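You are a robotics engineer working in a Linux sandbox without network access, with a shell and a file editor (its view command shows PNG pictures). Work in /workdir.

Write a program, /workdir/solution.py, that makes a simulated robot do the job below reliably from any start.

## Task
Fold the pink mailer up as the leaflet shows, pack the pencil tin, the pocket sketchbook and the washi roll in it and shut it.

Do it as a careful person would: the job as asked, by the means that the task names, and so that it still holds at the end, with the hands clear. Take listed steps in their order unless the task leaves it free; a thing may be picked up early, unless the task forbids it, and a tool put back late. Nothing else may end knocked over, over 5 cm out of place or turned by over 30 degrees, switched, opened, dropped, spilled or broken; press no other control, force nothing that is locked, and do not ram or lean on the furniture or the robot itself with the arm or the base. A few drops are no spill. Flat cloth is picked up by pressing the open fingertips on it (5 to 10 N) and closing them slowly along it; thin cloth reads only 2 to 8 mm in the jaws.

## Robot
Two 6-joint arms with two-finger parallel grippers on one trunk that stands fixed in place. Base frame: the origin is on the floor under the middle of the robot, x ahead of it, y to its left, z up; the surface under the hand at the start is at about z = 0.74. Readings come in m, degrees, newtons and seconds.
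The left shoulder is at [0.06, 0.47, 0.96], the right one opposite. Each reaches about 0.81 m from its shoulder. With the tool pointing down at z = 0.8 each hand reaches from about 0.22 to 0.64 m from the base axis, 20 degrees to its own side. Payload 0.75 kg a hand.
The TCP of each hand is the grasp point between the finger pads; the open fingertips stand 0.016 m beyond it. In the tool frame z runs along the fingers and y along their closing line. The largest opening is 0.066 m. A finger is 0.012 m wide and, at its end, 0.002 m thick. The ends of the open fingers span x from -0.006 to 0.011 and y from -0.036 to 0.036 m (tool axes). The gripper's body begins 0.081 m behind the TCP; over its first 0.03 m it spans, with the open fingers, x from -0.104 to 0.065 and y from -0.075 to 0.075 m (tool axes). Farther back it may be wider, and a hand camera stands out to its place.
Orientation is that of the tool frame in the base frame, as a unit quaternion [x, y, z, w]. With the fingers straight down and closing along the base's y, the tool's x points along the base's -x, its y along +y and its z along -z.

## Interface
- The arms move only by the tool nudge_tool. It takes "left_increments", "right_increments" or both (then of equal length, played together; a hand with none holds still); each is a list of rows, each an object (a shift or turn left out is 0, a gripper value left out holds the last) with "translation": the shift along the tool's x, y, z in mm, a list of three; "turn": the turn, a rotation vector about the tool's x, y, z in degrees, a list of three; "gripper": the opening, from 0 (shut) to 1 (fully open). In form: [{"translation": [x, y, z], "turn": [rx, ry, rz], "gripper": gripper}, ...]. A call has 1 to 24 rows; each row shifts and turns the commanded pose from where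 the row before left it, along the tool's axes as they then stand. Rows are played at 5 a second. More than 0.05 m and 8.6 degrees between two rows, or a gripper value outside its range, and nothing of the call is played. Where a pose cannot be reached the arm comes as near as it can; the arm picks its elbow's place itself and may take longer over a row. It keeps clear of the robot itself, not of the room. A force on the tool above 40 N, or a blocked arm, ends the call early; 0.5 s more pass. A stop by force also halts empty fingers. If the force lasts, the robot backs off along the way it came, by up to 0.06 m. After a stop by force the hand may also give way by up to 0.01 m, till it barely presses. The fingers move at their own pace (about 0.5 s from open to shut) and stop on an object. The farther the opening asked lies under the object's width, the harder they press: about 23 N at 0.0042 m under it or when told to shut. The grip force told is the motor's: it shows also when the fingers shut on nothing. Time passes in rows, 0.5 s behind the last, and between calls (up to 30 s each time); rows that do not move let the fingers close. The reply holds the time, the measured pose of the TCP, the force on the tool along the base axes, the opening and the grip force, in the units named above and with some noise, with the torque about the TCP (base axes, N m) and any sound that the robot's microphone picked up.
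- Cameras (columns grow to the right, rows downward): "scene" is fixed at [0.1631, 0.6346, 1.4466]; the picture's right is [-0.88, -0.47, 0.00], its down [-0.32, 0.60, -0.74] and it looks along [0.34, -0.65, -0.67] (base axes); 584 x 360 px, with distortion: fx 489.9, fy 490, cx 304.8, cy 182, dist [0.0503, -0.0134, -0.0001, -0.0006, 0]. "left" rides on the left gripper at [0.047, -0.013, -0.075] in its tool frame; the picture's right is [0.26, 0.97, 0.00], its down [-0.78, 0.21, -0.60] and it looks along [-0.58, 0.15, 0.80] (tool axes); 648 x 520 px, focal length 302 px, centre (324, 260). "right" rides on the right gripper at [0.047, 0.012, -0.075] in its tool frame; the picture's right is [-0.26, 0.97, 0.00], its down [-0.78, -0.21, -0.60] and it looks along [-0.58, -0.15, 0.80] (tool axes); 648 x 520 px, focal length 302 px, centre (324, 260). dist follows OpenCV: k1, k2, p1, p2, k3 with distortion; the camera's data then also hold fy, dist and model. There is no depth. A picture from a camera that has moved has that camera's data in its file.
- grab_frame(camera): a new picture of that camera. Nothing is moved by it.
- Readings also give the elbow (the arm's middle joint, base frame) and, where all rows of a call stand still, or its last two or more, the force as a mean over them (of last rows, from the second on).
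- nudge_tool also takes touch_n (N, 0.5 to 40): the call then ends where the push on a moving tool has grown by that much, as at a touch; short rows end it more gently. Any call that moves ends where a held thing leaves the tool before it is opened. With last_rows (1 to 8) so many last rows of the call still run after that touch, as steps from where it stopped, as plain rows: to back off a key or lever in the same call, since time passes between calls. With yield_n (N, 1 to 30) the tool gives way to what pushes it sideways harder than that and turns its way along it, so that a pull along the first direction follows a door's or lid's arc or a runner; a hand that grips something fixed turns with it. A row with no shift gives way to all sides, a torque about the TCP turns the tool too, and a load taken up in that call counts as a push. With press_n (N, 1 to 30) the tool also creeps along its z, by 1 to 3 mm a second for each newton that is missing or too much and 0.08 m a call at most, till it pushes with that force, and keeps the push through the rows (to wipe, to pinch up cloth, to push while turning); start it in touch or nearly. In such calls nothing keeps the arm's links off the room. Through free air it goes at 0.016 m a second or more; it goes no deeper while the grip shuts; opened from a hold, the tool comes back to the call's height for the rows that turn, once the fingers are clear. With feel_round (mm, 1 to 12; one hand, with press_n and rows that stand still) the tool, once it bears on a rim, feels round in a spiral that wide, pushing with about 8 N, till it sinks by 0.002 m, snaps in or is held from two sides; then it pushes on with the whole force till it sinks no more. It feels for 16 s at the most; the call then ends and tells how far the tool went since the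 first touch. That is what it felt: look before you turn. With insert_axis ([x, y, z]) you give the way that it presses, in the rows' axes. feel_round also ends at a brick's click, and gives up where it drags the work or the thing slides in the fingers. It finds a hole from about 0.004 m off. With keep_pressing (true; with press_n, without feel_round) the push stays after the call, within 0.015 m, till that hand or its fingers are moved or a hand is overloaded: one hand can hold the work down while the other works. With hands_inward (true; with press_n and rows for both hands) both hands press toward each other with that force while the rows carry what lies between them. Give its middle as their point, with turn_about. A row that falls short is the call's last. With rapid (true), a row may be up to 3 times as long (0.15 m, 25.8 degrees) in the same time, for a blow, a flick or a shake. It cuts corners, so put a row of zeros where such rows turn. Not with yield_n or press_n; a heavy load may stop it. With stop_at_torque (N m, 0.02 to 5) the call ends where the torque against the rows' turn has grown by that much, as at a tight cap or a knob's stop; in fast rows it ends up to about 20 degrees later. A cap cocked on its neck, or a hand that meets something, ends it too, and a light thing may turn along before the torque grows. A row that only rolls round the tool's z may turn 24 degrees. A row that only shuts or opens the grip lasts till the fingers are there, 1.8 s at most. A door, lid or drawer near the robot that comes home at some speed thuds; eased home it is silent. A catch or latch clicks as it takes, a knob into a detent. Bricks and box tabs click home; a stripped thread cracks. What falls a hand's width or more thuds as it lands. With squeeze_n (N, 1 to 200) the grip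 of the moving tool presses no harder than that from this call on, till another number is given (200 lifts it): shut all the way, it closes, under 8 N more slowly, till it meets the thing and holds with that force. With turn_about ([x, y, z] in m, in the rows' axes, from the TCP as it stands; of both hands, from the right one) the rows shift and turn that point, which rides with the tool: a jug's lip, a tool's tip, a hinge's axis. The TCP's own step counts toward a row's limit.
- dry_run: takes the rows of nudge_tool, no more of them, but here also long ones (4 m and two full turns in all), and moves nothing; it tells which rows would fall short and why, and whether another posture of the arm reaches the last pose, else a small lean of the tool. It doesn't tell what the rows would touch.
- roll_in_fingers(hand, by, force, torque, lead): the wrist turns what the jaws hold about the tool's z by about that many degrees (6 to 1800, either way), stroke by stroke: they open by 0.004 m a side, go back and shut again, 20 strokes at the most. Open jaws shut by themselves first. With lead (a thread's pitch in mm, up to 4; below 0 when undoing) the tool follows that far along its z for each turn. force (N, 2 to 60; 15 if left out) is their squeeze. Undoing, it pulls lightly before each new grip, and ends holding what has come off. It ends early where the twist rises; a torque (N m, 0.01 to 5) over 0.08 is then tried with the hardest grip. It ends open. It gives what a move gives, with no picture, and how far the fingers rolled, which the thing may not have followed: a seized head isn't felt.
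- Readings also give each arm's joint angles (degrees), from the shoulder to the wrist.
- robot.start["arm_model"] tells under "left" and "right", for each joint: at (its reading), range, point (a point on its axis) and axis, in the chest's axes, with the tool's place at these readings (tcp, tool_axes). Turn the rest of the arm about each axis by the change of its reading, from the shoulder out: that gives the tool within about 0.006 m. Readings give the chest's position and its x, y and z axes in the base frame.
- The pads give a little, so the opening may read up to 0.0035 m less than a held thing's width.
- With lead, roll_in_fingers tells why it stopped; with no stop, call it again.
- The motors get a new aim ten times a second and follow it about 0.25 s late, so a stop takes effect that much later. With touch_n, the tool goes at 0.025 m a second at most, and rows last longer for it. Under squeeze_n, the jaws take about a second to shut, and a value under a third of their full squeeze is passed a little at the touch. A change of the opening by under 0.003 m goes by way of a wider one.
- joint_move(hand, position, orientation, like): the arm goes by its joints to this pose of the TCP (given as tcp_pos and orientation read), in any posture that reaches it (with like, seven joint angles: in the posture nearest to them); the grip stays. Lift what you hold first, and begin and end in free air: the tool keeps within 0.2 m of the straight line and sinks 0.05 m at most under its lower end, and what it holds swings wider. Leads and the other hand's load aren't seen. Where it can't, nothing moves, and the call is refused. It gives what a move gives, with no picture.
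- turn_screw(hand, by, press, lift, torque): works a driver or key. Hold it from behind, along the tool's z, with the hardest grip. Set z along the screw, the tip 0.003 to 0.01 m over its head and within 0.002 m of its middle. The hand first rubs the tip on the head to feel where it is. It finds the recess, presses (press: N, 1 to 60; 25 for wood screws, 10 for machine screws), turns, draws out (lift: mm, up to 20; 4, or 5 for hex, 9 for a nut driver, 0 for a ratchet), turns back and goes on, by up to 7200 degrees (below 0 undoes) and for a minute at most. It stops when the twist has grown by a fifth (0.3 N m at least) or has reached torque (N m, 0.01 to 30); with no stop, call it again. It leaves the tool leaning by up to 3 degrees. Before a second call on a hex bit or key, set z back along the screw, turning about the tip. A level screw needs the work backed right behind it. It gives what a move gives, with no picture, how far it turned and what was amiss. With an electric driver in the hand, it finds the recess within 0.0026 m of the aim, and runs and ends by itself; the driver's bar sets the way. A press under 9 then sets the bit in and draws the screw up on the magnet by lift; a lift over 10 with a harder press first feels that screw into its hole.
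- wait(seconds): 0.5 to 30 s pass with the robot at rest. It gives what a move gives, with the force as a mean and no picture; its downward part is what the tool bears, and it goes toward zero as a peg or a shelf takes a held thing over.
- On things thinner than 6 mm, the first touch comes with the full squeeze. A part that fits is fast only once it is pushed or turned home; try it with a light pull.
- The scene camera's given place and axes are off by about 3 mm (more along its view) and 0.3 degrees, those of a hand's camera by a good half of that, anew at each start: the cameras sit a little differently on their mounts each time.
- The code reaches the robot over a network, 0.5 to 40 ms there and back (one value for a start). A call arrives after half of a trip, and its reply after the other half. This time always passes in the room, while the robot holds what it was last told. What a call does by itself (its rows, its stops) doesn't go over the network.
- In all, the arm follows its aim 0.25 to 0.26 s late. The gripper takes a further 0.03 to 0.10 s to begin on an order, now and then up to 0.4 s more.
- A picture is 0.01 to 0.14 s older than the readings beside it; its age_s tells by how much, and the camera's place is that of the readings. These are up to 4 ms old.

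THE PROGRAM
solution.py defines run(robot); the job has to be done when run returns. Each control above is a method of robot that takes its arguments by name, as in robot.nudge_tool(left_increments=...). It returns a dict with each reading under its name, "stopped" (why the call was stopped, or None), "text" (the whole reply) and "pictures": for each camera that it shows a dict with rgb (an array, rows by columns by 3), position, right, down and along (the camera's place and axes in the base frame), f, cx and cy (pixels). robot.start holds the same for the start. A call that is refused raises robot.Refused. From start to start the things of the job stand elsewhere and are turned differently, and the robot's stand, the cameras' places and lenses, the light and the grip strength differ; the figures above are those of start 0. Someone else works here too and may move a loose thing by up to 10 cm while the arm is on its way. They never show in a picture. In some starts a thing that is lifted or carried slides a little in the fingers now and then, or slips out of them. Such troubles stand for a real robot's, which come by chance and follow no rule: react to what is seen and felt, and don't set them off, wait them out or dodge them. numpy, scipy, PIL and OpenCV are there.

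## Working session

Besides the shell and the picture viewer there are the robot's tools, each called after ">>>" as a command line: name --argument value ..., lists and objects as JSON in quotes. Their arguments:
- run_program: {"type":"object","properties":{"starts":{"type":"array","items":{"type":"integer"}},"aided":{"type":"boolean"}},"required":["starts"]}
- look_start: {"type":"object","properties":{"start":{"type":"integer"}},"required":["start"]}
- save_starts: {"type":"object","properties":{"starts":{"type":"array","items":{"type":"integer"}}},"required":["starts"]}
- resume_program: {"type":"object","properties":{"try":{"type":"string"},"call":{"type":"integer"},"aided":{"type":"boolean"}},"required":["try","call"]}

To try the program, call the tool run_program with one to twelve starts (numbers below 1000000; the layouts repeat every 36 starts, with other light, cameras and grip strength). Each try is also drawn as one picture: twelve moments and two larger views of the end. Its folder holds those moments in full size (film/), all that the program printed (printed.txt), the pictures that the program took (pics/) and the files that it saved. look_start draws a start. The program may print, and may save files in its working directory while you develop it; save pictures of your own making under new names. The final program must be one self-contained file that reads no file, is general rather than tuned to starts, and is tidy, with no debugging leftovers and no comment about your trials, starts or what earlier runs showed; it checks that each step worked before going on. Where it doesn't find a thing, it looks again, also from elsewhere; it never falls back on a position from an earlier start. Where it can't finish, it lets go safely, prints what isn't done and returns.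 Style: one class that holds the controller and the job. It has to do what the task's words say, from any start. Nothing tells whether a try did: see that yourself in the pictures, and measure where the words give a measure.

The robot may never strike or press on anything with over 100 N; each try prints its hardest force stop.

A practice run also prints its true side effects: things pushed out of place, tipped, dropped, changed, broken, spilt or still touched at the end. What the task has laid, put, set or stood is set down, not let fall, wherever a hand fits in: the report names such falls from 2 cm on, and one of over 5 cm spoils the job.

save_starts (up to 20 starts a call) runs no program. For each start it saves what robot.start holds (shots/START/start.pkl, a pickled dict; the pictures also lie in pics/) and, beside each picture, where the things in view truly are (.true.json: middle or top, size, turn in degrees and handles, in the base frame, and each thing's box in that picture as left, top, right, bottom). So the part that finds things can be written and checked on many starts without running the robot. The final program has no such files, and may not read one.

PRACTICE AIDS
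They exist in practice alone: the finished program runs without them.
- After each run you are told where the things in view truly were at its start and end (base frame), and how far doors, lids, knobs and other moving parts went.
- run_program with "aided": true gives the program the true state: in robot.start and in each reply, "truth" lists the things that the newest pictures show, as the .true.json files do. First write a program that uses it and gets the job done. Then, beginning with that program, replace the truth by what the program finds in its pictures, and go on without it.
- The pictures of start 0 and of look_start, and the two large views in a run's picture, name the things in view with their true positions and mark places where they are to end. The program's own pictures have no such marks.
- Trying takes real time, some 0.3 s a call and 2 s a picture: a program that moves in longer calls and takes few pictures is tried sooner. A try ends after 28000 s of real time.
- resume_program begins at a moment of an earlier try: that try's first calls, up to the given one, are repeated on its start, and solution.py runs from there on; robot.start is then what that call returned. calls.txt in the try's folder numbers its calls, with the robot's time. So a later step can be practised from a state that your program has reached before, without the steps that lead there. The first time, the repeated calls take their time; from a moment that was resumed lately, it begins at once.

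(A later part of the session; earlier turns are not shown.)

```bash
cd /workdir; cat src/b_motion.py
```

```text
class Packer:
    """Controller and job."""

    def __init__(self, robot):
        self.robot, self.now = robot, robot.start
        self.offsets = {h: np.zeros(6) for h in HANDS}
        self.mount = {camera: np.eye(4) for camera in CAMERAS}
        self.table_colour = {camera: np.array([5.2, 0, -.09]) for camera in CAMERAS}
        self.box = np.eye(4)
        self.fold = dict.fromkeys(CREASES, 0.)
        self.ahead, self.front, self.rear = X, -np.inf, np.inf
        self.tray, self.places, self.packed, self.latched = None, {}, [], []
        self.holding = self.way_out = self.carrying = None
        self.clicks = 0
        self.commanded, self.goal, self.force, self.going, self.bias, self.trim, self.learning = ({} for _ in range(7))
        self.gap = dict.fromkeys(HANDS, OPEN)
        self.take_readings()

    # ------------------------------------------------------------ moving

    def joints(self, hand):
        return np.delete(np.array(self.now[f'{hand}_joint angles'], float), 2)

    def reading(self, hand):
        return frame(Rotation.from_quat(self.now[f'{hand}_orientation']).as_matrix(), np.array(self.now[f'{hand}_tcp_pos']) * 1000)

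    def correction(self, hand, q, offsets):
        return forward(hand, q + offsets) @ inv(forward(hand, q))

    def pose(self, hand):
        """Where the tool truly is."""
        return self.correction(hand, self.joints(hand), self.offsets[hand]) @ self.reading(hand)

    def opening(self, hand):
        return max(0., self.now[f'{hand}_finger_gap'] * 1000)

    def here(self, hand):
        return Way(inv(self.box) @ self.goal[hand], self.gap[hand], self.box[:3, :3].T @ self.force[hand], {})

    def miss(self, hand):
        """From the fingertips' goal to where they are, in the box frame."""
        return self.box[:3, :3].T @ (apply(self.pose(hand), TIP) - apply(self.goal[hand], TIP))

    def take_readings(self):
        """At the start and after a stop the arms are commanded so that they stay where they are."""
        for hand in HANDS:
            q = inverse(hand, self.reading(hand))
            self.commanded[hand], self.goal[hand] = forward(hand, q - .87 * sag(hand, q)), self.pose(hand)
            self.force[hand], self.learning[hand] = np.zeros(3), .5
            self.going[hand], self.bias[hand], self.trim[hand] = np.zeros((3, 6))

    def command(self, hand, T, force):
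        """The pose to ask for so that the soft joints bring the tool to T, pushing with that force."""
        q = inverse(hand, T)
        self.going[hand] = np.clip(self.going[hand] + (q - inverse(hand, self.goal[hand])) / .12, -1, 1)
        self.goal[hand], self.force[hand] = T, force
        return forward(hand, q - self.offsets[hand] - sag(hand, q) + self.bias[hand] + self.trim[hand]
                       + DEAD_BAND * self.going[hand] + tip_jacobian(hand, q).T @ force / STIFFNESS)

    def rows(self, hand, ways, speed):
        """The rows that lead through waypoints, each with the number of the waypoint that it leads to."""
        rows = []
        for number, w in enumerate(ways):
            A, B, gap = self.goal[hand], self.box @ w.pose, self.gap[hand]
            start, end = self.force[hand], self.box[:3, :3] @ w.force
            far, turn = apart(A, B)
            swing = np.abs(inverse(hand, B) - inverse(hand, A)).max()
            n = int(np.ceil(max(far / speed * 5, turn / 7, swing / 10, .01)))
            for t in np.arange(1, n + 1) / n:
                last, asked = self.commanded[hand], self.command(hand, between(A, B, t), start + (end - start) * t)
                cuts = int(max(np.array(apart(last, asked)) / [49, 8.5])) + 1
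                step = inv(last) @ between(last, asked, 1 / cuts)
                for _ in range(cuts):
                    shift = self.commanded[hand][:3, :3].T @ (asked[:3, 3] - last[:3, 3]) / cuts
                    self.commanded[hand] = self.commanded[hand] @ frame(step[:3, :3], shift)
                    wanted = gap + (w.gap - gap) * t
                    if abs(wanted - self.gap[hand]) > 3.1 or t == 1 and w.gap in (0, OPEN):
                        self.gap[hand] = wanted
                    rows.append(({'translation': shift.tolist(), 'turn': rotvec(step[:3, :3]).tolist(),
                                  'gripper': float(np.clip(self.gap[hand] / OPEN, 0, 1))}, number))
        return rows

    def move(self, paths, speed=120., rest=0, **options):
        """Plays waypoints, for one hand or both."""
        rows = {hand: self.rows(hand, ways, speed) for hand, ways in paths.items()}
        count = max(map(len, rows.values())) + rest
        for first in range(0, count, 24):
            part = {f'{hand}_increments': [own[i][0] if i < len(own) else {} for i in range(first, min(count, first + 24))]
                    for hand, own in rows.items()}
            self.now = self.robot.nudge_tool(**part, **options)
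            self.clicks += 'heard: click' in self.now['text']
            if self.now['stopped']:
                left = {hand: [self.here(hand)] for hand in HANDS}
                self.take_readings()
                row = re.search(r'row (\d+).*left the tool', self.now['stopped'])
                if self.carrying or not row:
                    raise Halt(self.now['stopped'])
                for hand, own in rows.items():
                    left[hand] = paths[hand][own[min(first + int(row[1]), len(own)) - 1][1]:]
                return self.move(left, speed, rest, **options)

    def wait(self, seconds):
        self.now = self.robot.wait(seconds=seconds)

    def remedy(self, hand, miss):
        """The small turns of the first three joints that take the fingertips back by miss."""
        J = np.radians(tip_jacobian(hand, inverse(hand, self.goal[hand]))) * (np.arange(6) < 3)
        return np.linalg.solve(J.T @ J + np.eye(6), J.T @ self.box[:3, :3] @ -miss)

    def settle(self, hand, within=1.2, tries=3, weights=(1, 1, 1)):
        """Takes out the error that the joints' friction leaves."""
        for _ in range(tries):
            miss = self.miss(hand) * weights
            if norm(miss) < within:
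                return
            turns = self.remedy(hand, miss)
            turns *= np.abs(turns) > .06
            self.trim[hand] = np.clip(self.trim[hand] + .7 * turns, -.7, .7)
            self.going[hand] = np.where(turns, np.sign(turns), self.going[hand])
            self.move({hand: [self.here(hand)]})

    # ------------------------------------------------------------ planning

    def reach(self, hand, poses, gap):
        """How far each of a stack of poses keeps from the joints' limits, the robot's platform, the leaflet and the table."""
        q = inverse(hand, self.box @ poses)
        room = np.minimum(q - LIMITS[0], LIMITS[1] - q).min(1)
        able = room > -25
        points = apply(self.box @ poses[able], thinned(hand_points(np.eye(4), gap), 12))
        room[able] = np.min([room[able], (points[..., ::2] - PLATFORM).max(2).min(1) - 14, self.from_leaflet(points).min(1),
                             hand_points(poses[able], gap, BODY)[..., 2].min(1) - 8], 0)
        return room

    def from_leaflet(self, points):
        height = points[..., 2] - TABLE
        return np.maximum(self.rear + .3 * height - points @ self.ahead, height - 275)

    def things(self):
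        """Points of the tray and of what lies outside the box, in the box frame."""
        places = [self.tray] + [place for name, place in self.places.items() if name not in (*self.packed, self.carrying)]
        return apply(inv(self.box), np.concatenate([np.zeros((0, 3))] + [outline_points(place) for place in places if place]))

    def arm_points(self, hand, w):
        """Points of the hand and of its forearm, with a margin."""
        elbow, wrist = apply(inv(self.box), chain(hand, inverse(hand, self.box @ w.pose))[1][2:4])
        return np.r_[hand_points(w.pose, w.gap), widened(np.linspace(wrist, elbow, 12), 38)]

    def obstacles(self):
        return np.r_[card_shell(self.fold), self.things()]

    def clearance(self, hand, ways, touched=(), floor=-np.inf):
        """The least room along a stroke; the fingers may meet the panels that they work on."""
        ways = [w for w, last in zip(ways, [None] + ways) if not last or apart(w.pose, last.pose)[0] > 2]
        poses, gap = np.array([w.pose for w in ways]), max(w.gap for w in ways)
        room = self.reach(hand, poses, gap).min()
        if room <= floor or np.abs(np.diff(inverse(hand, self.box @ poses), axis=0)).max(initial=0) > 100:
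            return -np.inf
        room = min(room, hand_distance(poses, gap, self.things()).min())
        if self.holding == OTHER[hand] and room > floor:
            room = min(room, hand_distance(poses, gap, self.arm_points(self.holding, self.here(self.holding))).min() - 4)
        for w in ways[::-1]:
            if room > floor:
                fold = {**self.fold, **w.fold}
                room = min(room, hand_distance(w.pose, w.gap, card_points(fold), BODY) - 5,
                           hand_distance(w.pose, w.gap, card_points(fold, tuple(touched)), FINGERS) + 2)
        return room

    def ranked(self, hand, strokes, touched=(), enough=10.):
        """Strokes with their room, the roomiest first; among those with enough, the earlier one."""
        rated, floor = [], -8.
        for stroke in strokes:
            room = min(enough, self.clearance(hand, stroke, touched, floor))
            if room > floor:
                rated.append((room, stroke))
                floor = max(floor, room - 6)
        return sorted(rated, key=lambda pair: -pair[0])

    def roomiest(self, hand, strokes, touched):
        rated = self.ranked(hand, strokes, touched)
        if not rated:
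            raise Halt(f'the {touched[0]} is out of reach')
        self.say('room', hand, touched[0], rated[0][0])
        return rated[0][1]

    def holds(self, hand, spots, by=0):
        """Poses for pressing on the card with shut fingers, the liked ones first, and the room that each has by itself."""
        turns = [aim(pointing(90 + 90 * SIDE[hand] + turn, tilt), spin(Z, roll) @ X) for tilt, turn, roll in itertools.product(
            (24, 32, 16, 40, 8, 48), (0, 15, -15, 30, -30, 50, -50, 75, -75), range(0, 360, 30))]
        poses = np.array([way(np.array([*spot, CARD][:3]) + Z * sole(R), R).pose for spot in spots for R in turns])
        room = np.full(len(poses), 10.)
        for moved in poses, poses @ frame(p=-70 * Z), frame(p=by) @ poses:
            room[room > -8] = np.minimum(room[room > -8], self.reach(hand, moved[room > -8], 0))
        return poses[room > -8], room[room > -8]

    def best_hold(self, poses, room, cloud, enough=10.):
        """The first of these poses with enough room from the cloud, else the roomiest."""
        room, level = np.minimum(room, enough), apply(poses, TIP[None])[:, 0, 2].min(initial=99) + 8
        cloud, shell = [points[points[:, 2] > level] for points in (cloud, card_shell(self.fold))]
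        for cell in 40, 16:
            room[room > -8] = np.minimum(room[room > -8], hand_distance(poses[room > -8], 0, thinned(cloud, cell)))
        best, fine = (-8., None), thinned(cloud, 5)
        for i in np.argsort(-room, kind='stable'):
            if room[i] <= best[0]:
                break
            w = Way(poses[i], 0., np.zeros(3), {})
            approach = np.array([drawn_back(w, far).pose for far in (15, 30, 45, 60, 75)])
            free = min(room[i], hand_distance(w.pose, 0, fine), hand_distance(approach, 0, shell).min())
            best = max(best, (free, w), key=lambda pair: pair[0])
        return best

    def route(self, hand, name, contacts, others):
        """The roomiest smooth run of poses in which shut fingertips stand on a panel, one for each (point, spread, fold)."""
        runs, costs, last = np.zeros((1, 0, 4, 4)), np.zeros(1), None
        for i, (point, spread, fold) in enumerate(contacts):
            fold = {**self.fold, **fold}
            T = panel_poses(fold)[name]
            poses = against(name, T, point, spread)
            room = self.reach(hand, poses, 0)
            if i < len(contacts) * .6:
                room = np.minimum(room, self.reach(hand, frame(p=-8 * (i == 0) * T[:3, 2]) @ poses @ frame(p=-35 * Z), 0) + 2)
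            for cloud, parts, margin in ((others, BODY, 0), (card_points(fold), BODY, 5), (card_points(fold, (name,)), FINGERS, -2)):
                poses, room = poses[room > -6], room[room > -6]
                room = np.minimum(room, hand_distance(poses, 0, cloud, parts) - margin)
            if not len(poses):
                raise Halt(f'the {name} is out of reach')
            q = inverse(hand, self.box @ poses)
            steps = costs + (((q[:, None] - (q[:, None] if last is None else last)) / [10, 10, 10, 25, 15, 25]) ** 2).sum(2)
            runs = np.concatenate([runs[steps.argmin(1)], poses[:, None]], 1)
            costs, last = steps.min(1) + 8 * np.exp(-room / 4) - 2 * poses[:, :3, 2] @ T[:3, 2], q
        return runs[costs.argmin()]

    def plan(self, hand, strokes, spots, touched=()):
        """The best pair of a stroke for one hand and a hold for the other; without spots, that one stays as it is."""
        if not spots:
            return self.roomiest(hand, strokes, touched), None
        self.let_go()
        best, holds = (-8., None, None), self.holds(OTHER[hand], spots)
        for room, stroke in self.ranked(hand, strokes, touched, 5.)[:12]:
            if room <= best[0] + 1:
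                break
            swept = thinned(np.concatenate([self.arm_points(hand, w) for w in stroke]), 12)
            cloud = np.concatenate([widened(swept, 8), self.obstacles()] + [card_points({**self.fold, **w.fold}) for w in stroke])
            free, hold = self.best_hold(*holds, cloud, room)
            if free > best[0]:
                best = free, stroke, hold
        if best[1] is None:
            raise Halt('no room for the hands')
        self.say('plan', hand, round(best[0], 1), 'hold', apply(best[2].pose, TIP), best[2].pose[:3, 2] * 100)
        return best[1:]

    def parked(self, hand):
        return Way(inv(self.box) @ frame(aim(-Z, Y), [330, -330 * SIDE[hand], 1020]), self.gap[hand], np.zeros(3), {})

    def travel(self, hand, to):
        """Goes by the joints to a waypoint in free air, round the card and the other hand."""
        def leg(a, b):
            qa, qb = inverse(hand, self.box @ a.pose), inverse(hand, self.box @ b.pose)
            n = int(max(np.abs(qb - qa).max() / 9.5, *(np.array(apart(a.pose, b.pose)) / [32, 6.6]))) + 1
            return [Way(inv(self.box) @ forward(hand, qa + (qb - qa) * t), a.gap + (b.gap - a.gap) * t, np.zeros(3), {})
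                    for t in np.arange(1, n + 1) / n]

        def room(path):
            poses, gap = np.array([w.pose for w in path]), max(w.gap for w in path)
            return min(self.reach(hand, poses, gap).min() + 12, hand_distance(poses, gap, cloud).min(), hand_points(poses, gap)[..., 2].min() - 10)

        start = self.here(hand)
        cloud = np.r_[self.obstacles(), self.arm_points(OTHER[hand], self.here(OTHER[hand]))]
        if self.carrying:
            cloud = thinned(widened(cloud, 22), 9)
        outward = unit(self.box[:3, :3].T @ (SHOULDER[hand] - self.box[:3, 3]) * [1, 1, 0])
        lifts = [[]] + [[Z * up + outward * out] for up, out in ((60, 10), (120, 40), (60, 90), (170, 90))]
        needed = min(14, room([start, to]) - 1)
        best = -np.inf, None
        for via, a, b in sorted(itertools.product(([], [self.parked(hand)]), lifts, lifts),
                                key=lambda r: 250 * len(r[0]) + sum(map(norm, r[1] + r[2]))):
            stops = [start] + [shifted(start, s) for s in a] + via + [shifted(to, s) for s in b] + [to]
            path = sum(map(leg, stops[:-1], stops[1:]), [])
            best = max(best, (room(path), path), key=lambda pair: pair[0])
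            if best[0] >= needed:
                break
        self.say('travel', hand, round(best[0]), round(needed), len(best[1]))
        self.trim[hand] = np.zeros(6)
        self.move({hand: best[1]}, 200, rest=1)
        self.bias[hand] += self.learning[hand] * self.remedy(hand, np.clip(self.miss(hand), -7, 7))
        self.learning[hand] = max(.15, self.learning[hand] * .7)

    def make_way(self, hand, ways):
        """Parks the other hand if it is free and in the way of these waypoints."""
        other = OTHER[hand]
        swept = np.concatenate([self.arm_points(hand, w) for w in ways])
        if other != self.holding and hand_distance(self.here(other).pose, self.gap[other], swept) < 39:
            self.travel(other, self.parked(other))

    def back_off(self):
        """Lets go of the card and takes both hands away from it."""
        self.carrying = None
        self.let_go()
        for hand in HANDS:
            w = self.here(hand)
            if hand_distance(w.pose, w.gap, self.obstacles()) < 12 or apply(w.pose, TIP)[2] < 40:
                w = shifted(w, 0)._replace(gap=min(OPEN, self.opening(hand) + 14))
                self.move({hand: [w]}, rest=2, squeeze_n=200)
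                self.move({hand: [drawn_back(w, 70)]}, 50)

    # ------------------------------------------------------------ holding the card down

    def bear_down(self, hand, w, force, limit=33.):
        """Presses with that force, or less where the joints' friction would take the reading over the limit; gives the force."""
        self.move({hand: [shifted(w, 0), w._replace(force=-8 * Z)]}, 30, rest=1)
        force = min(force, 8 + limit - norm(self.now[f'{hand}_force']))
        self.move({hand: [w._replace(force=-force * Z)]})
        return force

    def hold(self, hand, w, force=14.):
        self.travel(hand, drawn_back(w, 75))
        self.move({hand: [drawn_back(w, 10)]})
        self.settle(hand, 2.5, 2, (1, 1, 0))
        self.bear_down(hand, w, force)
        self.holding = hand

    def let_go(self):
        hand, ways = self.holding, self.way_out
        self.holding = self.way_out = None
        if ways:
            self.move({hand: ways[:1]}, 50, rest=2)
            self.move({hand: ways[1:]}, 70)
        elif hand:
            self.goal[hand] = self.pose(hand)
            w = self.here(hand)
            self.move({hand: [shifted(w, Z * 2), shifted(w, Z * 10)]}, 30)
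            self.move({hand: [drawn_back(w, 75)]})
```

```bash
cd /workdir; cat src/c_job.py
```

```text
    # ------------------------------------------------------------ folding

    def placed(self, name, point, fold):
        """A point of a panel's outer face, and the pose of that panel."""
        T = panel_poses({**self.fold, **fold})[name]
        return apply(T, [*point, 0]), T

    def work(self, hand, stroke, hold=None, force=0., weights=(1, 1, 1)):
        """Holds the card down with the other hand and goes to the start of a stroke."""
        if hold:
            self.let_go()
            self.make_way(OTHER[hand], [hold, drawn_back(hold, 75)])
            self.hold(OTHER[hand], hold, force)
        self.make_way(hand, stroke)
        self.travel(hand, stroke[0])
        self.move({hand: stroke[1:2]})
        self.settle(hand, 1.5, 2, weights)

    def start(self, name, top=44):
        """Presses one fingertip on a flat panel, squeezes its edge with the other and turns it up till it keeps a little of the fold."""
        out = PANELS[name].out
        axis = np.cross(out, Z)

        def stroke(lean, edge, finger):
            R = spin(out, lean) @ aim(pointing(heading(-out), 2.2), out * finger)
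            foot = np.array([*edge, CARD + sole(R, OPEN)]) - out * (OPEN - 4)
            down = way(foot, R, OPEN, -finger)
            turned = [way(foot, spin(axis, a) @ R, OPEN - 4, -finger, fold={name: a})
                      for a in (0, .8, 2.3, 3.8, *top * np.array([.25, .5, .75, 1, .8, .55]))]
            return [shifted(down, Z * 45), shifted(down, Z * 6), down, *turned, shifted(turned[-1], Z * 60)]

        strokes = list(itertools.starmap(stroke, itertools.product((0, 10, -10, 20, -20, 30, -30, 40, -40), EDGES[name], (1, -1))))
        options = [(*rated, hand) for hand in HANDS for rated in self.ranked(hand, strokes, [name])[:1]]
        if not options:
            raise Halt(f'the {name} is out of reach')
        room, ways, hand = max(options, key=lambda option: option[0] - np.degrees(np.arccos(-option[1][0].pose[2, 2])) / 8)
        self.say('nip', hand, room, ways[0].pose[:3, 2] * 100)
        self.work(hand, ways, weights=(1, 1, 0))
        press = self.bear_down(hand, ways[2], 20)
        shut, *turned = [w._replace(gap=40, force=-press * Z) for w in ways[3:-1]]
        self.move({hand: [shut]}, rest=5, squeeze_n=12)
        self.say('closed', press, self.opening(hand), self.miss(hand))
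        if self.opening(hand) > 50:
            self.move({hand: turned}, 50)
            self.fold[name] = top * KEEPS - 8
        self.say('carried', press, self.opening(hand), self.miss(hand))
        w = self.here(hand)._replace(gap=OPEN)
        self.move({hand: [w, shifted(w, 0)]}, rest=2, squeeze_n=200)
        self.move({hand: [shifted(w, 60 * Z)]})

    def slide(self, path):
        """Pinches a raised flap and slides the mailer by it through these poses, as far as the arm reaches."""
        def stroke(name, top, edge, lean, finger):
            out, rest = PANELS[name].out, self.fold[name]

            def at(a, gap, back=0.):
                point, T = self.placed(name, edge, {name: a})
                R = spin(np.cross(out, Z), max(0, 42 - a)) @ T[:3, :3] @ aim(spin(Z, lean) @ -out, Z * finger)
                clear = np.interp(a, (25, 42), (0, gap / 2)) - (0 if gap else CARD / 2)
                return way(point + R[:, 2] * depth - T[:3, 2] * clear + T[:3, :3] @ out * back, R, gap, -finger, fold={name: a})

            depth = min(20, (self.placed(name, edge, {})[0][2] - 3 - abs(lean) / 10) / np.sin(np.radians(46)))
            held = [shifted(at(a, 0), 2 * Z) for a in np.linspace(max(rest, 42), max(rest, top), 3)]
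            after = max(rest, top * KEEPS - 6)
            return ([shifted(at(rest, 30, depth + 14), 45 * Z), at(rest, 30, depth + 14), at(rest, 30), *held],
                    [shifted(at(max(after, 42), 0), 2 * Z), at(after, 30), at(after, 30, depth + 14), shifted(at(after, 30, depth + 14), 45 * Z)])

        def carried(w, pose):
            return w._replace(pose=inv(self.box) @ pose @ w.pose)

        flaps = [name for name in ('front wall', 'right inner wall', 'left inner wall')
                 if self.fold[name] > 9 and (name == 'front wall' or self.fold[name.replace('inner', 'outer')] < 15)]
        best = 0, 0
        for name, top, lean in itertools.product(flaps, (42, 66, 90), (0, 18, -18, 32, -32)):
            for edge, hand, finger in itertools.product(EDGES[name], HANDS[::-1], (1, -1)):
                there, away = stroke(name, top, edge, lean, finger)
                poses = np.array([carried(w, pose).pose for pose in path for w in (there[-1], away[0], away[-1])])
                rooms = np.minimum(self.reach(hand, poses, 30), hand_distance(poses, 30, self.things())).reshape(-1, 3).min(1)
                swings = np.abs(np.diff(inverse(hand, self.box @ np.array([there[-1].pose, *poses[::3]])), axis=0)).max(1)
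                count = np.cumprod((rooms > 0) & (swings < 90)).sum()
                if count and (count, min(rooms[:count].min(), 6)) > best[:2]:
                    room = min(rooms[:count].min(), 6, self.clearance(hand, there, [name]))
                    if room > -3 and (count, room) > best[:2]:
                        best = count, room, hand, there, away
            if best[:2] == (len(path), 6):
                break
        if not best[0]:
            raise Halt('no flap to slide the mailer by')
        count, room, hand, there, away = best
        self.say('slide', hand, count, room, there[-1].fold, there[-1].pose[:3, 2] * 100)
        self.travel(OTHER[hand], self.parked(OTHER[hand]))
        self.work(hand, there)
        self.move({hand: there[2:3]}, 60)
        self.move({hand: there[3:4]}, 35, rest=4)
        self.say('pinched', self.opening(hand), self.miss(hand))
        self.move({hand: there[4:] + [carried(there[-1], pose) for pose in path[:count]]}, 80, rest=1)
        self.box = path[count - 1]
        self.move({hand: away[:2]}, 50, rest=1)
        self.move({hand: away[2:]})
        self.fold.update(away[-1].fold)

    def lift(self, hand, crease, name, edges, top, spots, push, force=14.):
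        """Gets a finger under the raised edge of a panel, folds the crease to the angle top and lets it set."""
        out = PANELS[crease].out
        axis, start = np.cross(out, Z), self.fold[crease]
        leans = np.array((0, 12, 24, 34)) * -SIDE[hand] * -out[1] if out[1] else (0, 12, -12, 24, -24)

        def stroke(first, last, edge, lean, finger):
            def under(a, load=1):
                point, T = self.placed(name, edge, {crease: a})
                slant, gap = np.interp(a, (25, 110), (first, last)), np.interp(a, (55, 95), (OPEN, 30))
                R = spin(out, lean) @ aim(pointing(heading(-out), slant), out * finger)
                steep = spin(axis, max(a, 85 - slant))
                depth = min(11 + sole(R, OPEN), point[2] - 2.5 - sole(R, OPEN)) if a < 77 else 11 + sole(R, OPEN)
                inward = -out * np.interp(a, (20, 60), (push, 0))
                w = way(point - steep @ out * depth, R, gap, finger, (T[:3, 2] * push + inward) * load, {crease: a})
                return touching(w, apply(T, patch(name, *edge)), -steep[:, 2], finger)

            ways = [shifted(under(start), out * 8 + Z * 45), shifted(under(start), out * 8)]
            ways += [under(a) for a in np.linspace(start, top, int((top - start) / 12) + 2)]
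            ways += [under(a, 0) for a in np.linspace(top, max(start, top * KEEPS - 10), 5)[1:]]
            return ways + [shifted(ways[-1], out * 8 + Z * 45)]

        strokes = itertools.starmap(stroke, itertools.product((22, 8), (8, 20, 32), edges, leans, (1, -1)))
        self.press_through(hand, *self.plan(hand, strokes, spots, [name]), force, 5)

    def press_through(self, hand, ways, hold, force, back):
        self.say('tool', ways[0].pose[:3, 2] * 100)
        self.work(hand, ways, hold, force)
        self.move({hand: ways[2:-back]}, 70, rest=3)
        self.say('pressed', self.miss(hand), self.miss(self.holding))
        self.move({hand: ways[-back:]}, 80)
        self.fold.update({name: max(self.fold[name], a * KEEPS - 7) for name, a in ways[-back - 1].fold.items()})

    def push(self, hand, crease, name, contact, top, spots, load, force=20.):
        """Folds a crease that is already raised to the angle top, with shut fingertips on the outer face of a panel."""
        start = self.fold[crease]
        angles = np.linspace(start, top, int((top - start) / 18) + 2)
        contacts = [contact(a) for a in angles]
        places = [self.placed(name, point, fold) for point, _, fold in contacts]
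        arm = np.concatenate([where - np.outer(np.arange(90, 220, 20), pointing(90 + 90 * SIDE[hand], 35)) for where, _ in places])
        cloud = np.concatenate([widened(arm, 70), self.obstacles()] + [card_points({**self.fold, **fold}) for *_, fold in contacts])
        room, hold = self.best_hold(*self.holds(OTHER[hand], spots), cloud, 6)
        if hold is None:
            raise Halt('no room to hold the mailer')
        self.say('hold', round(room), apply(hold.pose, TIP), hold.pose[:3, 2] * 100)
        others = np.r_[thinned(widened(self.arm_points(OTHER[hand], hold), 8), 12), self.things()]
        ways = [Way(pose, 0., T[:3, 2] * load, fold)
                for pose, (_, T), (*_, fold) in zip(self.route(hand, name, contacts, others), places, contacts)]
        near = shifted(ways[0], -unit(ways[0].force) * 8)
        back = [shifted(w, 0) for w in ways[max(0, np.searchsorted(angles, top * KEEPS - 4) - 1):-1][::-1]]
        stroke = [shifted(near, -near.pose[:3, 2] * 35), near, *ways, *back, shifted(back[-1], -back[-1].pose[:3, 2] * 35)]
        self.press_through(hand, stroke, hold, force, len(back) + 1)

    def swing(self, hand, end, top):
        """Pushes an ear round its upright crease, low down so that its wall does not give way."""
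        name, s = f'{hand} {end} ear', SIDE[hand]
        y = np.sign(PANELS[name].outline[0, 1])

        def contact(a):
            late = np.interp(a, (45, 85), (0, 1))
            return (s * (115 - 5 * late), y * (63 + 13 * late)), 16 + 12 * late, {name: a}

        self.push(hand, name, name, contact, top, [(-10 * s, 0), (-25 * s, 0), (-45 * s, 0)], 2.3, 22)

    def brace(self, hand):
        """Presses on the two ears of one side and draws them together: that stands both walls upright and holds the box."""
        s, ears = SIDE[hand], [f'{hand} {end} ear' for end in ('front', 'back')]
        self.let_go()

        def stroke(tilt, finger):
            def at(t, force):
                fold = {name: self.fold[name] + (91 - self.fold[name]) * t for name in ('front wall', 'back wall', *ears)}
                front, back = [self.placed(ear, (116 * s, y), fold)[0] for ear, y in zip(ears, (-102.8, 102.8))]
                R = aim(pointing(heading(back - front) + 90 * s, tilt), (back - front) * finger)
                lower = unit(R[:, 2] * 61 + R[:, 0] * 22 * np.sign(R[2, 0]))
                tip = (front + back) / 2 + lower * 14 + R[:, 0] * 5.5 * np.sign(R[2, 0])
                return way(tip, R, min(OPEN, norm((back - front)[:2]) - 5), 0, -Z * force, fold)

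            return [shifted(at(0, 0), Z * 50 + s * 15 * X), shifted(at(0, 0), Z * 10), at(0, 9), at(.5, 9), at(1, 9), at(1, 18)]

        ways = self.roomiest(hand, itertools.starmap(stroke, itertools.product((56, 50, 62), (1, -1))), ears)
        self.work(hand, ways)
        self.move({hand: ways[2:]}, 15, rest=1)
        self.say('braced', self.opening(hand), self.miss(hand))
        self.fold.update(ways[-1].fold)
        self.holding = hand

    def rock(self):
        """Shifts the bracing hand's load from one ear to the other."""
        w = self.here(self.holding)
        self.move({self.holding: [w._replace(pose=w.pose @ frame(p=TIP) @ frame(spin(Z, a)) @ frame(p=-TIP), gap=w.gap - 4)
                                  for a in (4, 8, 8, 0, -8, -8, 0)]})

    def open_lid(self, hand, to):
        """Bends the lid back, out of the hands' way."""
        def stroke(x, azimuth, tilt, roll):
            def at(a):
                point, T = self.placed('lid', (x * SIDE[hand], 195), {'lid': a})
                R = aim(pointing(90 + azimuth * SIDE[hand], tilt + (a - to) / 4), spin(Z, roll) @ X)
                return way(point + T[:3, 2] * 6, R, fold={'lid': a})

            ways = list(map(at, np.linspace(self.fold['lid'], to, 7)))
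            return [shifted(ways[0], 15 * Z - 25 * Y), *ways, *ways[-2:2:-1], shifted(ways[3], 30 * Z - 15 * Y)]

        strokes = itertools.starmap(stroke, itertools.product((50,), (30, 15, 50), (30, 38, 22), range(0, 360, 45)))
        ways = self.roomiest(hand, strokes, ['lid', 'tuck flap'])
        self.travel(hand, ways[0])
        self.move({hand: ways[1:8]}, 90, rest=2)
        self.say('lid', self.miss(hand))
        self.move({hand: ways[8:]})
        self.fold['lid'] = to * KEEPS

    def roll_over(self, hand):
        """Rolls a raised side wall over its ears: one finger takes the inner wall round, the other backs the outer wall."""
        s, names = SIDE[hand], [f'{hand} {part}' for part in SIDE_WALL]
        first = np.array([self.fold[name] for name in names[:3]])
        stages = [*np.linspace(first, np.maximum(first, (90, 35, 38)), 5), (90, 46, 50), (90, 57, 63), (90, 66, 76), (90, 70, 88), (90, 68, 100), (90, 68, 108)]

        def stroke(early, tilt, y, finger):
            def at(outer, top, inner):
                fold = dict(zip(names, (outer, top, inner, 90, 90) if outer > 80 else (outer, top, inner)))
                lean = np.interp(outer + top + inner, (60, 100, 180, 240, 266), (46, 36, 20, 8, 0))
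                R = spin(X, np.interp(lean, (20, 36), (tilt, early))) @ aim(pointing(90 + 90 * s, lean), -s * finger * X)
                point, T = self.placed(names[2], (192 * s, y), fold)
                gap = np.clip((86 - s * point[0]) / np.cos(np.radians(lean)), 13, OPEN)
                w = way(point, R, gap, finger, T[:3, 2] * 2, fold)
                return touching(w, apply(T, patch(names[2], 192 * s, y)), -T[:3, 2], finger)

            ways = list(itertools.starmap(at, stages))
            near = shifted(ways[0], s * 10 * X)
            return [shifted(near, s * 30 * X + 20 * Z), near, *ways]

        ways = self.roomiest(hand, itertools.starmap(stroke, itertools.product((8, 0), (16, 8), (0, -8, 8), (s, -s))), names)
        self.work(hand, ways)
        self.move({hand: ways[2:]}, 55, rest=1)
        self.fold.update(ways[-1].fold)
        self.say('rolled', self.opening(hand), self.miss(hand))

    def seat(self, hand, braced):
        """Pinches the rolled wall, leaning out of the way of the other hand, which presses its ridge till the tab clicks."""
        s, far, names = SIDE[hand], OTHER[hand], tuple(f'{hand} {part}' for part in SIDE_WALL)
        upright = aim(-Z, X * np.sign(self.here(hand).pose[0, 1]))
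        alongs = [pointing(90 - s * (90 - azimuth), tilt) for tilt in (24, 32, 16, 40) for azimuth in (-15, -30, 0, -45)]
        turns = [aim(along, np.cross(along, spin(Z, yaw) @ X)) for along in alongs for yaw in (0, 180, 25, -25, 155, 205)]
        presses = np.array([way(np.array([76 * s, y, 68.5]), R).pose for R in turns for y in (24, 36, 12)])
        room = np.min([self.reach(far, presses, 0), self.reach(far, presses @ frame(p=-45 * Z), 0),
                       hand_distance(presses, 0, card_points(self.fold), BODY) - 5,
                       hand_distance(presses, 0, card_points(self.fold, names), FINGERS) + 2], 0)
        options = []
        for tilt, y in itertools.product((32, 24, 40, 46), (0, -8, 8, 16)):
            pinch = way(np.array([80 * s, y, 35]), spin(X, tilt) @ upright, 20)
            free = np.minimum(room, min(8, self.clearance(hand, [pinch], names) + 4))
            for sunk, allowed in (0, 0), (45, 6):
                apart_by = hand_distance(frame(p=-sunk * Z) @ presses[free > -6], 0, self.arm_points(hand, pinch))
                free[free > -6] = np.minimum(free[free > -6], apart_by + allowed)
            options.append((free.max(), pinch, Way(presses[free.argmax()], 0., np.zeros(3), {})))
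        free, pinch, press = max(options, key=lambda option: option[0])
        if free <= -6:
            raise Halt(f'no room to press the {names[1]}')
        self.say('seat', free, apply(pinch.pose, TIP), pinch.pose[:3, 2] * 100, apply(press.pose, TIP), press.pose[:3, 2] * 100, press.pose[:3, 0] * 100)
        clicks = self.clicks
        self.move({hand: [pinch]}, 40)
        self.settle(hand, 2, 2)
        self.move({hand: [pinch._replace(gap=0)]}, rest=6, squeeze_n=6)
        self.say('pinched', self.opening(hand), self.miss(hand))
        if braced:
            self.rock()
        self.move({hand: [pinch._replace(gap=0)]}, rest=4, squeeze_n=22)
        self.say('pinched', self.opening(hand), self.miss(hand))
        self.let_go()
        self.move({hand: [pinch._replace(gap=0)]}, rest=2, squeeze_n=3)
        self.say('released', self.opening(hand), self.miss(hand))
        press = shifted(press, X * self.miss(hand)[0])
        self.travel(far, shifted(press, 12 * Z - 60 * press.pose[:3, 2]))
        for off in 0, -3, 3:
            if self.clicks > clicks:
                break
            over = shifted(press, Z * 9 + X * s * off)
            self.move({far: [over]}, 50)
            self.settle(far, 1.2, 3, (1, .3, 0))
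            for force in 6, 11, 16, 21, 26:
                self.move({far: [shifted(over, -10 * Z)._replace(force=force * (s * .2 * X - Z))]}, 25, rest=1)
                self.say('press', off, force, self.miss(far))
                if self.clicks > clicks and force > 15 or self.miss(far)[2] < -7:
                    break
            self.move({far: [over]}, 40)
        self.move({far: [shifted(press, 12 * Z - 60 * press.pose[:3, 2])]})
        self.move({hand: [pinch._replace(gap=26)]}, rest=2, squeeze_n=200)
        self.move({hand: [shifted(pinch, -60 * pinch.pose[:3, 2])._replace(gap=26)]})
        self.fold.update(zip(names, (90, 82, 98, 90, 90) if self.clicks > clicks else (55, 45, 58)))

    def from_side(self, hand, T, slant, finger):
        """The tool's axes for fingers that come from the side and close across a panel that lies at T."""
        return T[:3, :3] @ aim(spin(Z, slant * SIDE[hand]) @ X * -SIDE[hand], Z * finger)

    def hold_lid(self, hand):
        """Pinches the lid from the side, across its flat wing."""
        s, name, T = SIDE[hand], f'{hand} lid wing', panel_poses(self.fold)['lid']
        self.let_go()

        def stroke(slant, finger):
            R = self.from_side(hand, T, slant, finger)
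            grip = way(apply(T, [52 * s, 160, CARD / 2]), R, 56)
            return [shifted(grip, -far * R[:, 2]) for far in (125, 90, 45, 0)]

        ways = self.roomiest(hand, itertools.starmap(stroke, itertools.product((12, 0, 24), (1, -1))), [name, 'lid'])
        self.work(hand, ways)
        self.move({hand: ways[2:]}, 80)
        self.move({hand: [ways[-1]._replace(gap=0)]}, rest=4)
        self.say('lid held', self.opening(hand), self.miss(hand))
        self.holding, self.way_out, self.fold[name] = hand, ways[::-1], 0.

    def bend(self, hand, crease, name, ys, top, spots=()):
        """Pinches a panel from the side and turns it round a crease."""
        s, start, rest = SIDE[hand], self.fold[crease], top * KEEPS - 8

        def stroke(slant, y, finger):
            def at(a, gap=0, back=0):
                T = panel_poses({**self.fold, crease: a})[name]
                R = self.from_side(hand, T, slant, finger)
                return way(apply(T, [50 * s, y, CARD / 2]) - back * R[:, 2], R, gap, fold={crease: a})

            clear = 28 if name == 'tuck flap' else 85
            return [at(start, 44, clear + 40), at(start, 44, clear), at(start, 44), *map(at, np.linspace(start, top, 10)),
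                    *map(at, np.linspace(top, rest, 5)), at(rest, 36), at(rest, 36, clear + 30)]

        strokes = itertools.starmap(stroke, itertools.product((0, 12, -12, 24, 36), ys, (1, -1)))
        ways, hold = self.plan(hand, strokes, spots, [name, 'lid', f'{hand} lid wing'])
        self.work(hand, ways, hold, 18)
        self.move({hand: ways[2:3]}, 60)
        self.move({hand: ways[3:4]}, rest=5, squeeze_n=14)
        self.say('pinched', self.opening(hand), self.miss(hand))
        self.move({hand: ways[4:13]}, 80, rest=2)
        self.say('bent', self.opening(hand), self.miss(hand))
        self.move({hand: ways[13:-2]}, 80)
        self.move({hand: ways[-2:-1]}, rest=2, squeeze_n=200)
        self.move({hand: ways[-1:]})
        self.fold.update(ways[-1].fold)

    def fold_wing(self, hand):
        """One finger takes the wing round while the other goes behind the lid; then the two press it flat and hold the lid."""
        s, name, T = SIDE[hand], f'{hand} lid wing', panel_poses(self.fold)['lid']

        def stroke(slant, finger):
            R = self.from_side(hand, T, slant, finger)

            def at(x, z, a, gap=46, load=0):
                force = T[:3, :3] @ spin(Y, -s * a) @ Z * load
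                return way(apply(T, [s * (72 + x), 168 + max(0, x - 10) * np.tan(np.radians(slant)), z]), R, gap, finger, force, {name: a})

            arc = [at(38 * np.cos(np.radians(a)), 38 * np.sin(np.radians(a)), a, load=1.3 * (a > 0)) for a in np.linspace(-25, 90, 7)]
            return [at(105, -18, 0), at(66, -18, 0), *arc, at(-26, 36, 126, load=1.7), at(-44, 34, 142, 42, 1.5),
                    at(-54, 21, 157, 25), at(-59, 10, 170, 0),
                    at(-54, 21, 157, 25), at(-44, 34, 142, 42), at(-24, 36, 122), at(10, 36, 92), at(70, 36, 92)]

        strokes = itertools.starmap(stroke, itertools.product((12, 0, 24), (1, -1)))
        ways = self.roomiest(hand, strokes, [name, 'lid'])
        self.work(hand, ways)
        self.move({hand: ways[2:-7]}, 70)
        self.move({hand: ways[-7:-5]}, 30, rest=3)
        self.say('wing pressed', self.opening(hand), self.miss(hand))
        self.let_go()
        self.fold.update(ways[-1].fold)
        self.holding, self.way_out = hand, ways[-5:]

    def lower_lid(self, hand, to=68):
        """Draws the lid forward from behind with shut fingers, so that its wings enter the box."""
        s, start = SIDE[hand], self.fold['lid']

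        def stroke(x, lean, roll):
            def at(a):
                fold = {'lid': a, 'back wall': np.interp(a, (-30, 20), (self.fold['back wall'], 90))}
                corner, T = self.placed('lid', (x * s, 214.4), fold)
                R = aim(spin(Y, lean * s) @ -Z, spin(Z, roll) @ X)
                down = unit(R[:, 2] * np.interp(a, (0, 20), (1, 0)) - T[:3, 1] * np.interp(a, (0, 20), (0, 1)))
                return touching(way(corner + down * 30, R, force=T[:3, 2], fold=fold), apply(T, patch('lid', x * s, 198)),
                                unit(Y * np.interp(a, (0, 20), (1, 0)) - T[:3, 2] * np.interp(a, (0, 20), (0, 1))))

            ways = list(map(at, np.linspace(start, to, int((to - start) / 12) + 2)))
            near, back = shifted(ways[0], 10 * Y), [shifted(at(a), 0) for a in np.linspace(to, to - 40, 4)[1:]]
            return [shifted(near, -125 * near.pose[:3, 2]), shifted(near, -45 * near.pose[:3, 2]), near, *ways, *back, shifted(back[-1], 70 * Z)]

        strokes = itertools.starmap(stroke, itertools.product((25, 40), (16, 24, 32, 8), (90, 270, 0, 180)))
        ways, hold = self.plan(hand, strokes, [(-82 * s, y, 66) for y in (0, -20)], LID)
        self.work(hand, ways, hold, 18)
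        self.move({hand: ways[2:-4]}, 60, rest=1)
        self.say('lowered', self.miss(hand))
        self.move({hand: ways[-4:]}, 50)
        self.fold.update({'lid': 21., 'back wall': 90.})

    def tuck(self, hand):
        """Two fingers straddle the lid's front edge, bend the flap in behind the front wall and bring the lid down."""
        s, lid, flap = SIDE[hand], self.fold['lid'], self.fold['tuck flap']
        stages = [*np.linspace((lid, flap), (52, 126), 6), (60, 126), (69, 122)]

        def stroke(x, lean, finger):
            def at(lid, flap, tilt=None):
                fold = {'lid': lid, 'tuck flap': flap, 'back wall': 90}
                rear, front = self.placed('lid', (x * s, 177), fold)[0], self.placed('tuck flap', (x * s, 247), fold)[0]
                across = unit(rear - front) if tilt is None else spin(X, tilt) @ Y
                R = aim(spin(across, lean * s) @ np.cross(across, X), across * finger)
                return way(rear + R[:, 2] * -5.5 * np.sin(np.radians(lean)), R, norm(rear - front) if tilt is None else OPEN, finger, fold=fold)

            ways = list(itertools.starmap(at, stages)) + [at(71, 108, 24), at(80, 98, 16), at(91, 90, 16)]
            return [drawn_back(ways[0], 65), shifted(ways[0], -14 * ways[0].pose[:3, 2]), *ways]

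        ways = self.roomiest(hand, itertools.starmap(stroke, itertools.product((20, 35), (8, 16, 24, 0), (1, -1))), LID)
        self.work(hand, ways)
        self.move({hand: ways[2:]}, 40)
        self.press_shut(hand, ways[-1])

    def press_shut(self, hand, w):
        """With one fingertip on the lid and the other before the front wall, draws the walls upright so that the flap wedges."""
        closed = shifted(w, 9.5 * Y + 3 * Z)._replace(gap=40, force=-12 * Z)
        self.move({hand: [w._replace(force=-10 * Z)]}, 30, rest=1)
        self.say('on lid', self.miss(hand))
        self.move({hand: [closed]}, 8, rest=4, squeeze_n=8)
        self.say('shut', self.opening(hand), self.miss(hand))
        self.move({hand: [shifted(closed, 2 * Z)._replace(gap=56), shifted(closed, 14 * Z)._replace(gap=56)]}, 15, squeeze_n=200)
        self.move({hand: [drawn_back(closed, 70)._replace(gap=56)]})
        self.fold.update({'front wall': 90., 'back wall': 90., 'lid': 91., 'tuck flap': 88.})

    # ------------------------------------------------------------ packing

    def pack(self, name):
        """Takes a thing from where it was seen and sets it down at its spot in the box."""
        hand, (pose, size) = 'left', self.places[name]
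        here, there, gap = inv(self.box) @ pose, frame(p=[*THINGS[name].spot, CARD]), size[0] + 7
        turns = range(0, 360, 30 if size[0] == size[1] else 180)
        self.carrying = name

        def stroke(T, R, heights, gap):
            low = way(apply(T, Z * (3.5 + sole(R, OPEN))), T[:3, :3] @ R, gap)
            return [shifted(low, -far * low.pose[:3, 2]) for far in heights]

        options = []
        for tilt in 0, 10, -10, 20, -20, 30, -30:
            R = aim(pointing(90, tilt), X)
            picks = [stroke(here @ frame(spin(Z, turn)), R, (90, 28, 0), min(OPEN, gap + 15)) for turn in turns]
            puts = [stroke(there @ frame(spin(Z, turn)), R, (115, 28, 0), gap) for turn in (0, 180)]
            picks, puts = [self.ranked(hand, strokes, enough=6.)[:1] for strokes in (picks, puts)]
            options += [(min(pick[0], put[0]), pick[1], put[1]) for pick in picks for put in puts]
        self.carrying = None
        if not options:
            raise Halt(f'the {name} is out of reach')
        room, pick, put = max(options, key=lambda option: option[0])
        self.say('pack', name, room, pick[0].pose[:3, 2] * 100, put[0].pose[:3, 2] * 100)
        self.make_way(hand, pick + put)
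        self.travel(hand, pick[0])
        misfit, place = find_thing(self.shot(hand), name, self.floor)
        self.say('again', misfit, place and place.pose[:3, 3] - pose[:3, 3])
        if misfit > 30 or norm(place.pose[:3, 3] - pose[:3, 3]) > 8:
            raise Halt(f'the {name} has moved')
        self.move({hand: pick[1:2]})
        self.settle(hand, 1.5, 2)
        self.move({hand: pick[2:]}, 40)
        self.settle(hand, 1.5, 1, (0, 0, 1))
        self.move({hand: [pick[2]._replace(gap=0)]}, rest=5, squeeze_n=18)
        self.say('gripped', self.opening(hand), self.miss(hand))
        if abs(self.opening(hand) + 1.5 - size[0]) > 4:
            raise Halt(f'the {name} is not in the fingers')
        self.carrying, off = name, (self.miss(hand)[2] + .5) * Z
        self.move({hand: [shifted(pick[2], 30 * Z)._replace(gap=0), pick[0]._replace(gap=0)]}, 80)
        self.travel(hand, put[0]._replace(gap=0))
        self.move({hand: [put[1]._replace(gap=0)]}, 80)
        self.settle(hand, 1.2, 3)
        self.move({hand: [shifted(put[2], off)._replace(gap=0, force=-2 * Z)]}, 30, rest=1)
        self.say('put', self.opening(hand), self.miss(hand))
        self.carrying, self.places[name] = None, Place(self.box @ there, size)
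        self.move({hand: [shifted(put[2], off)]}, rest=3, squeeze_n=200)
        self.move({hand: put[1::-1]}, 60)
```

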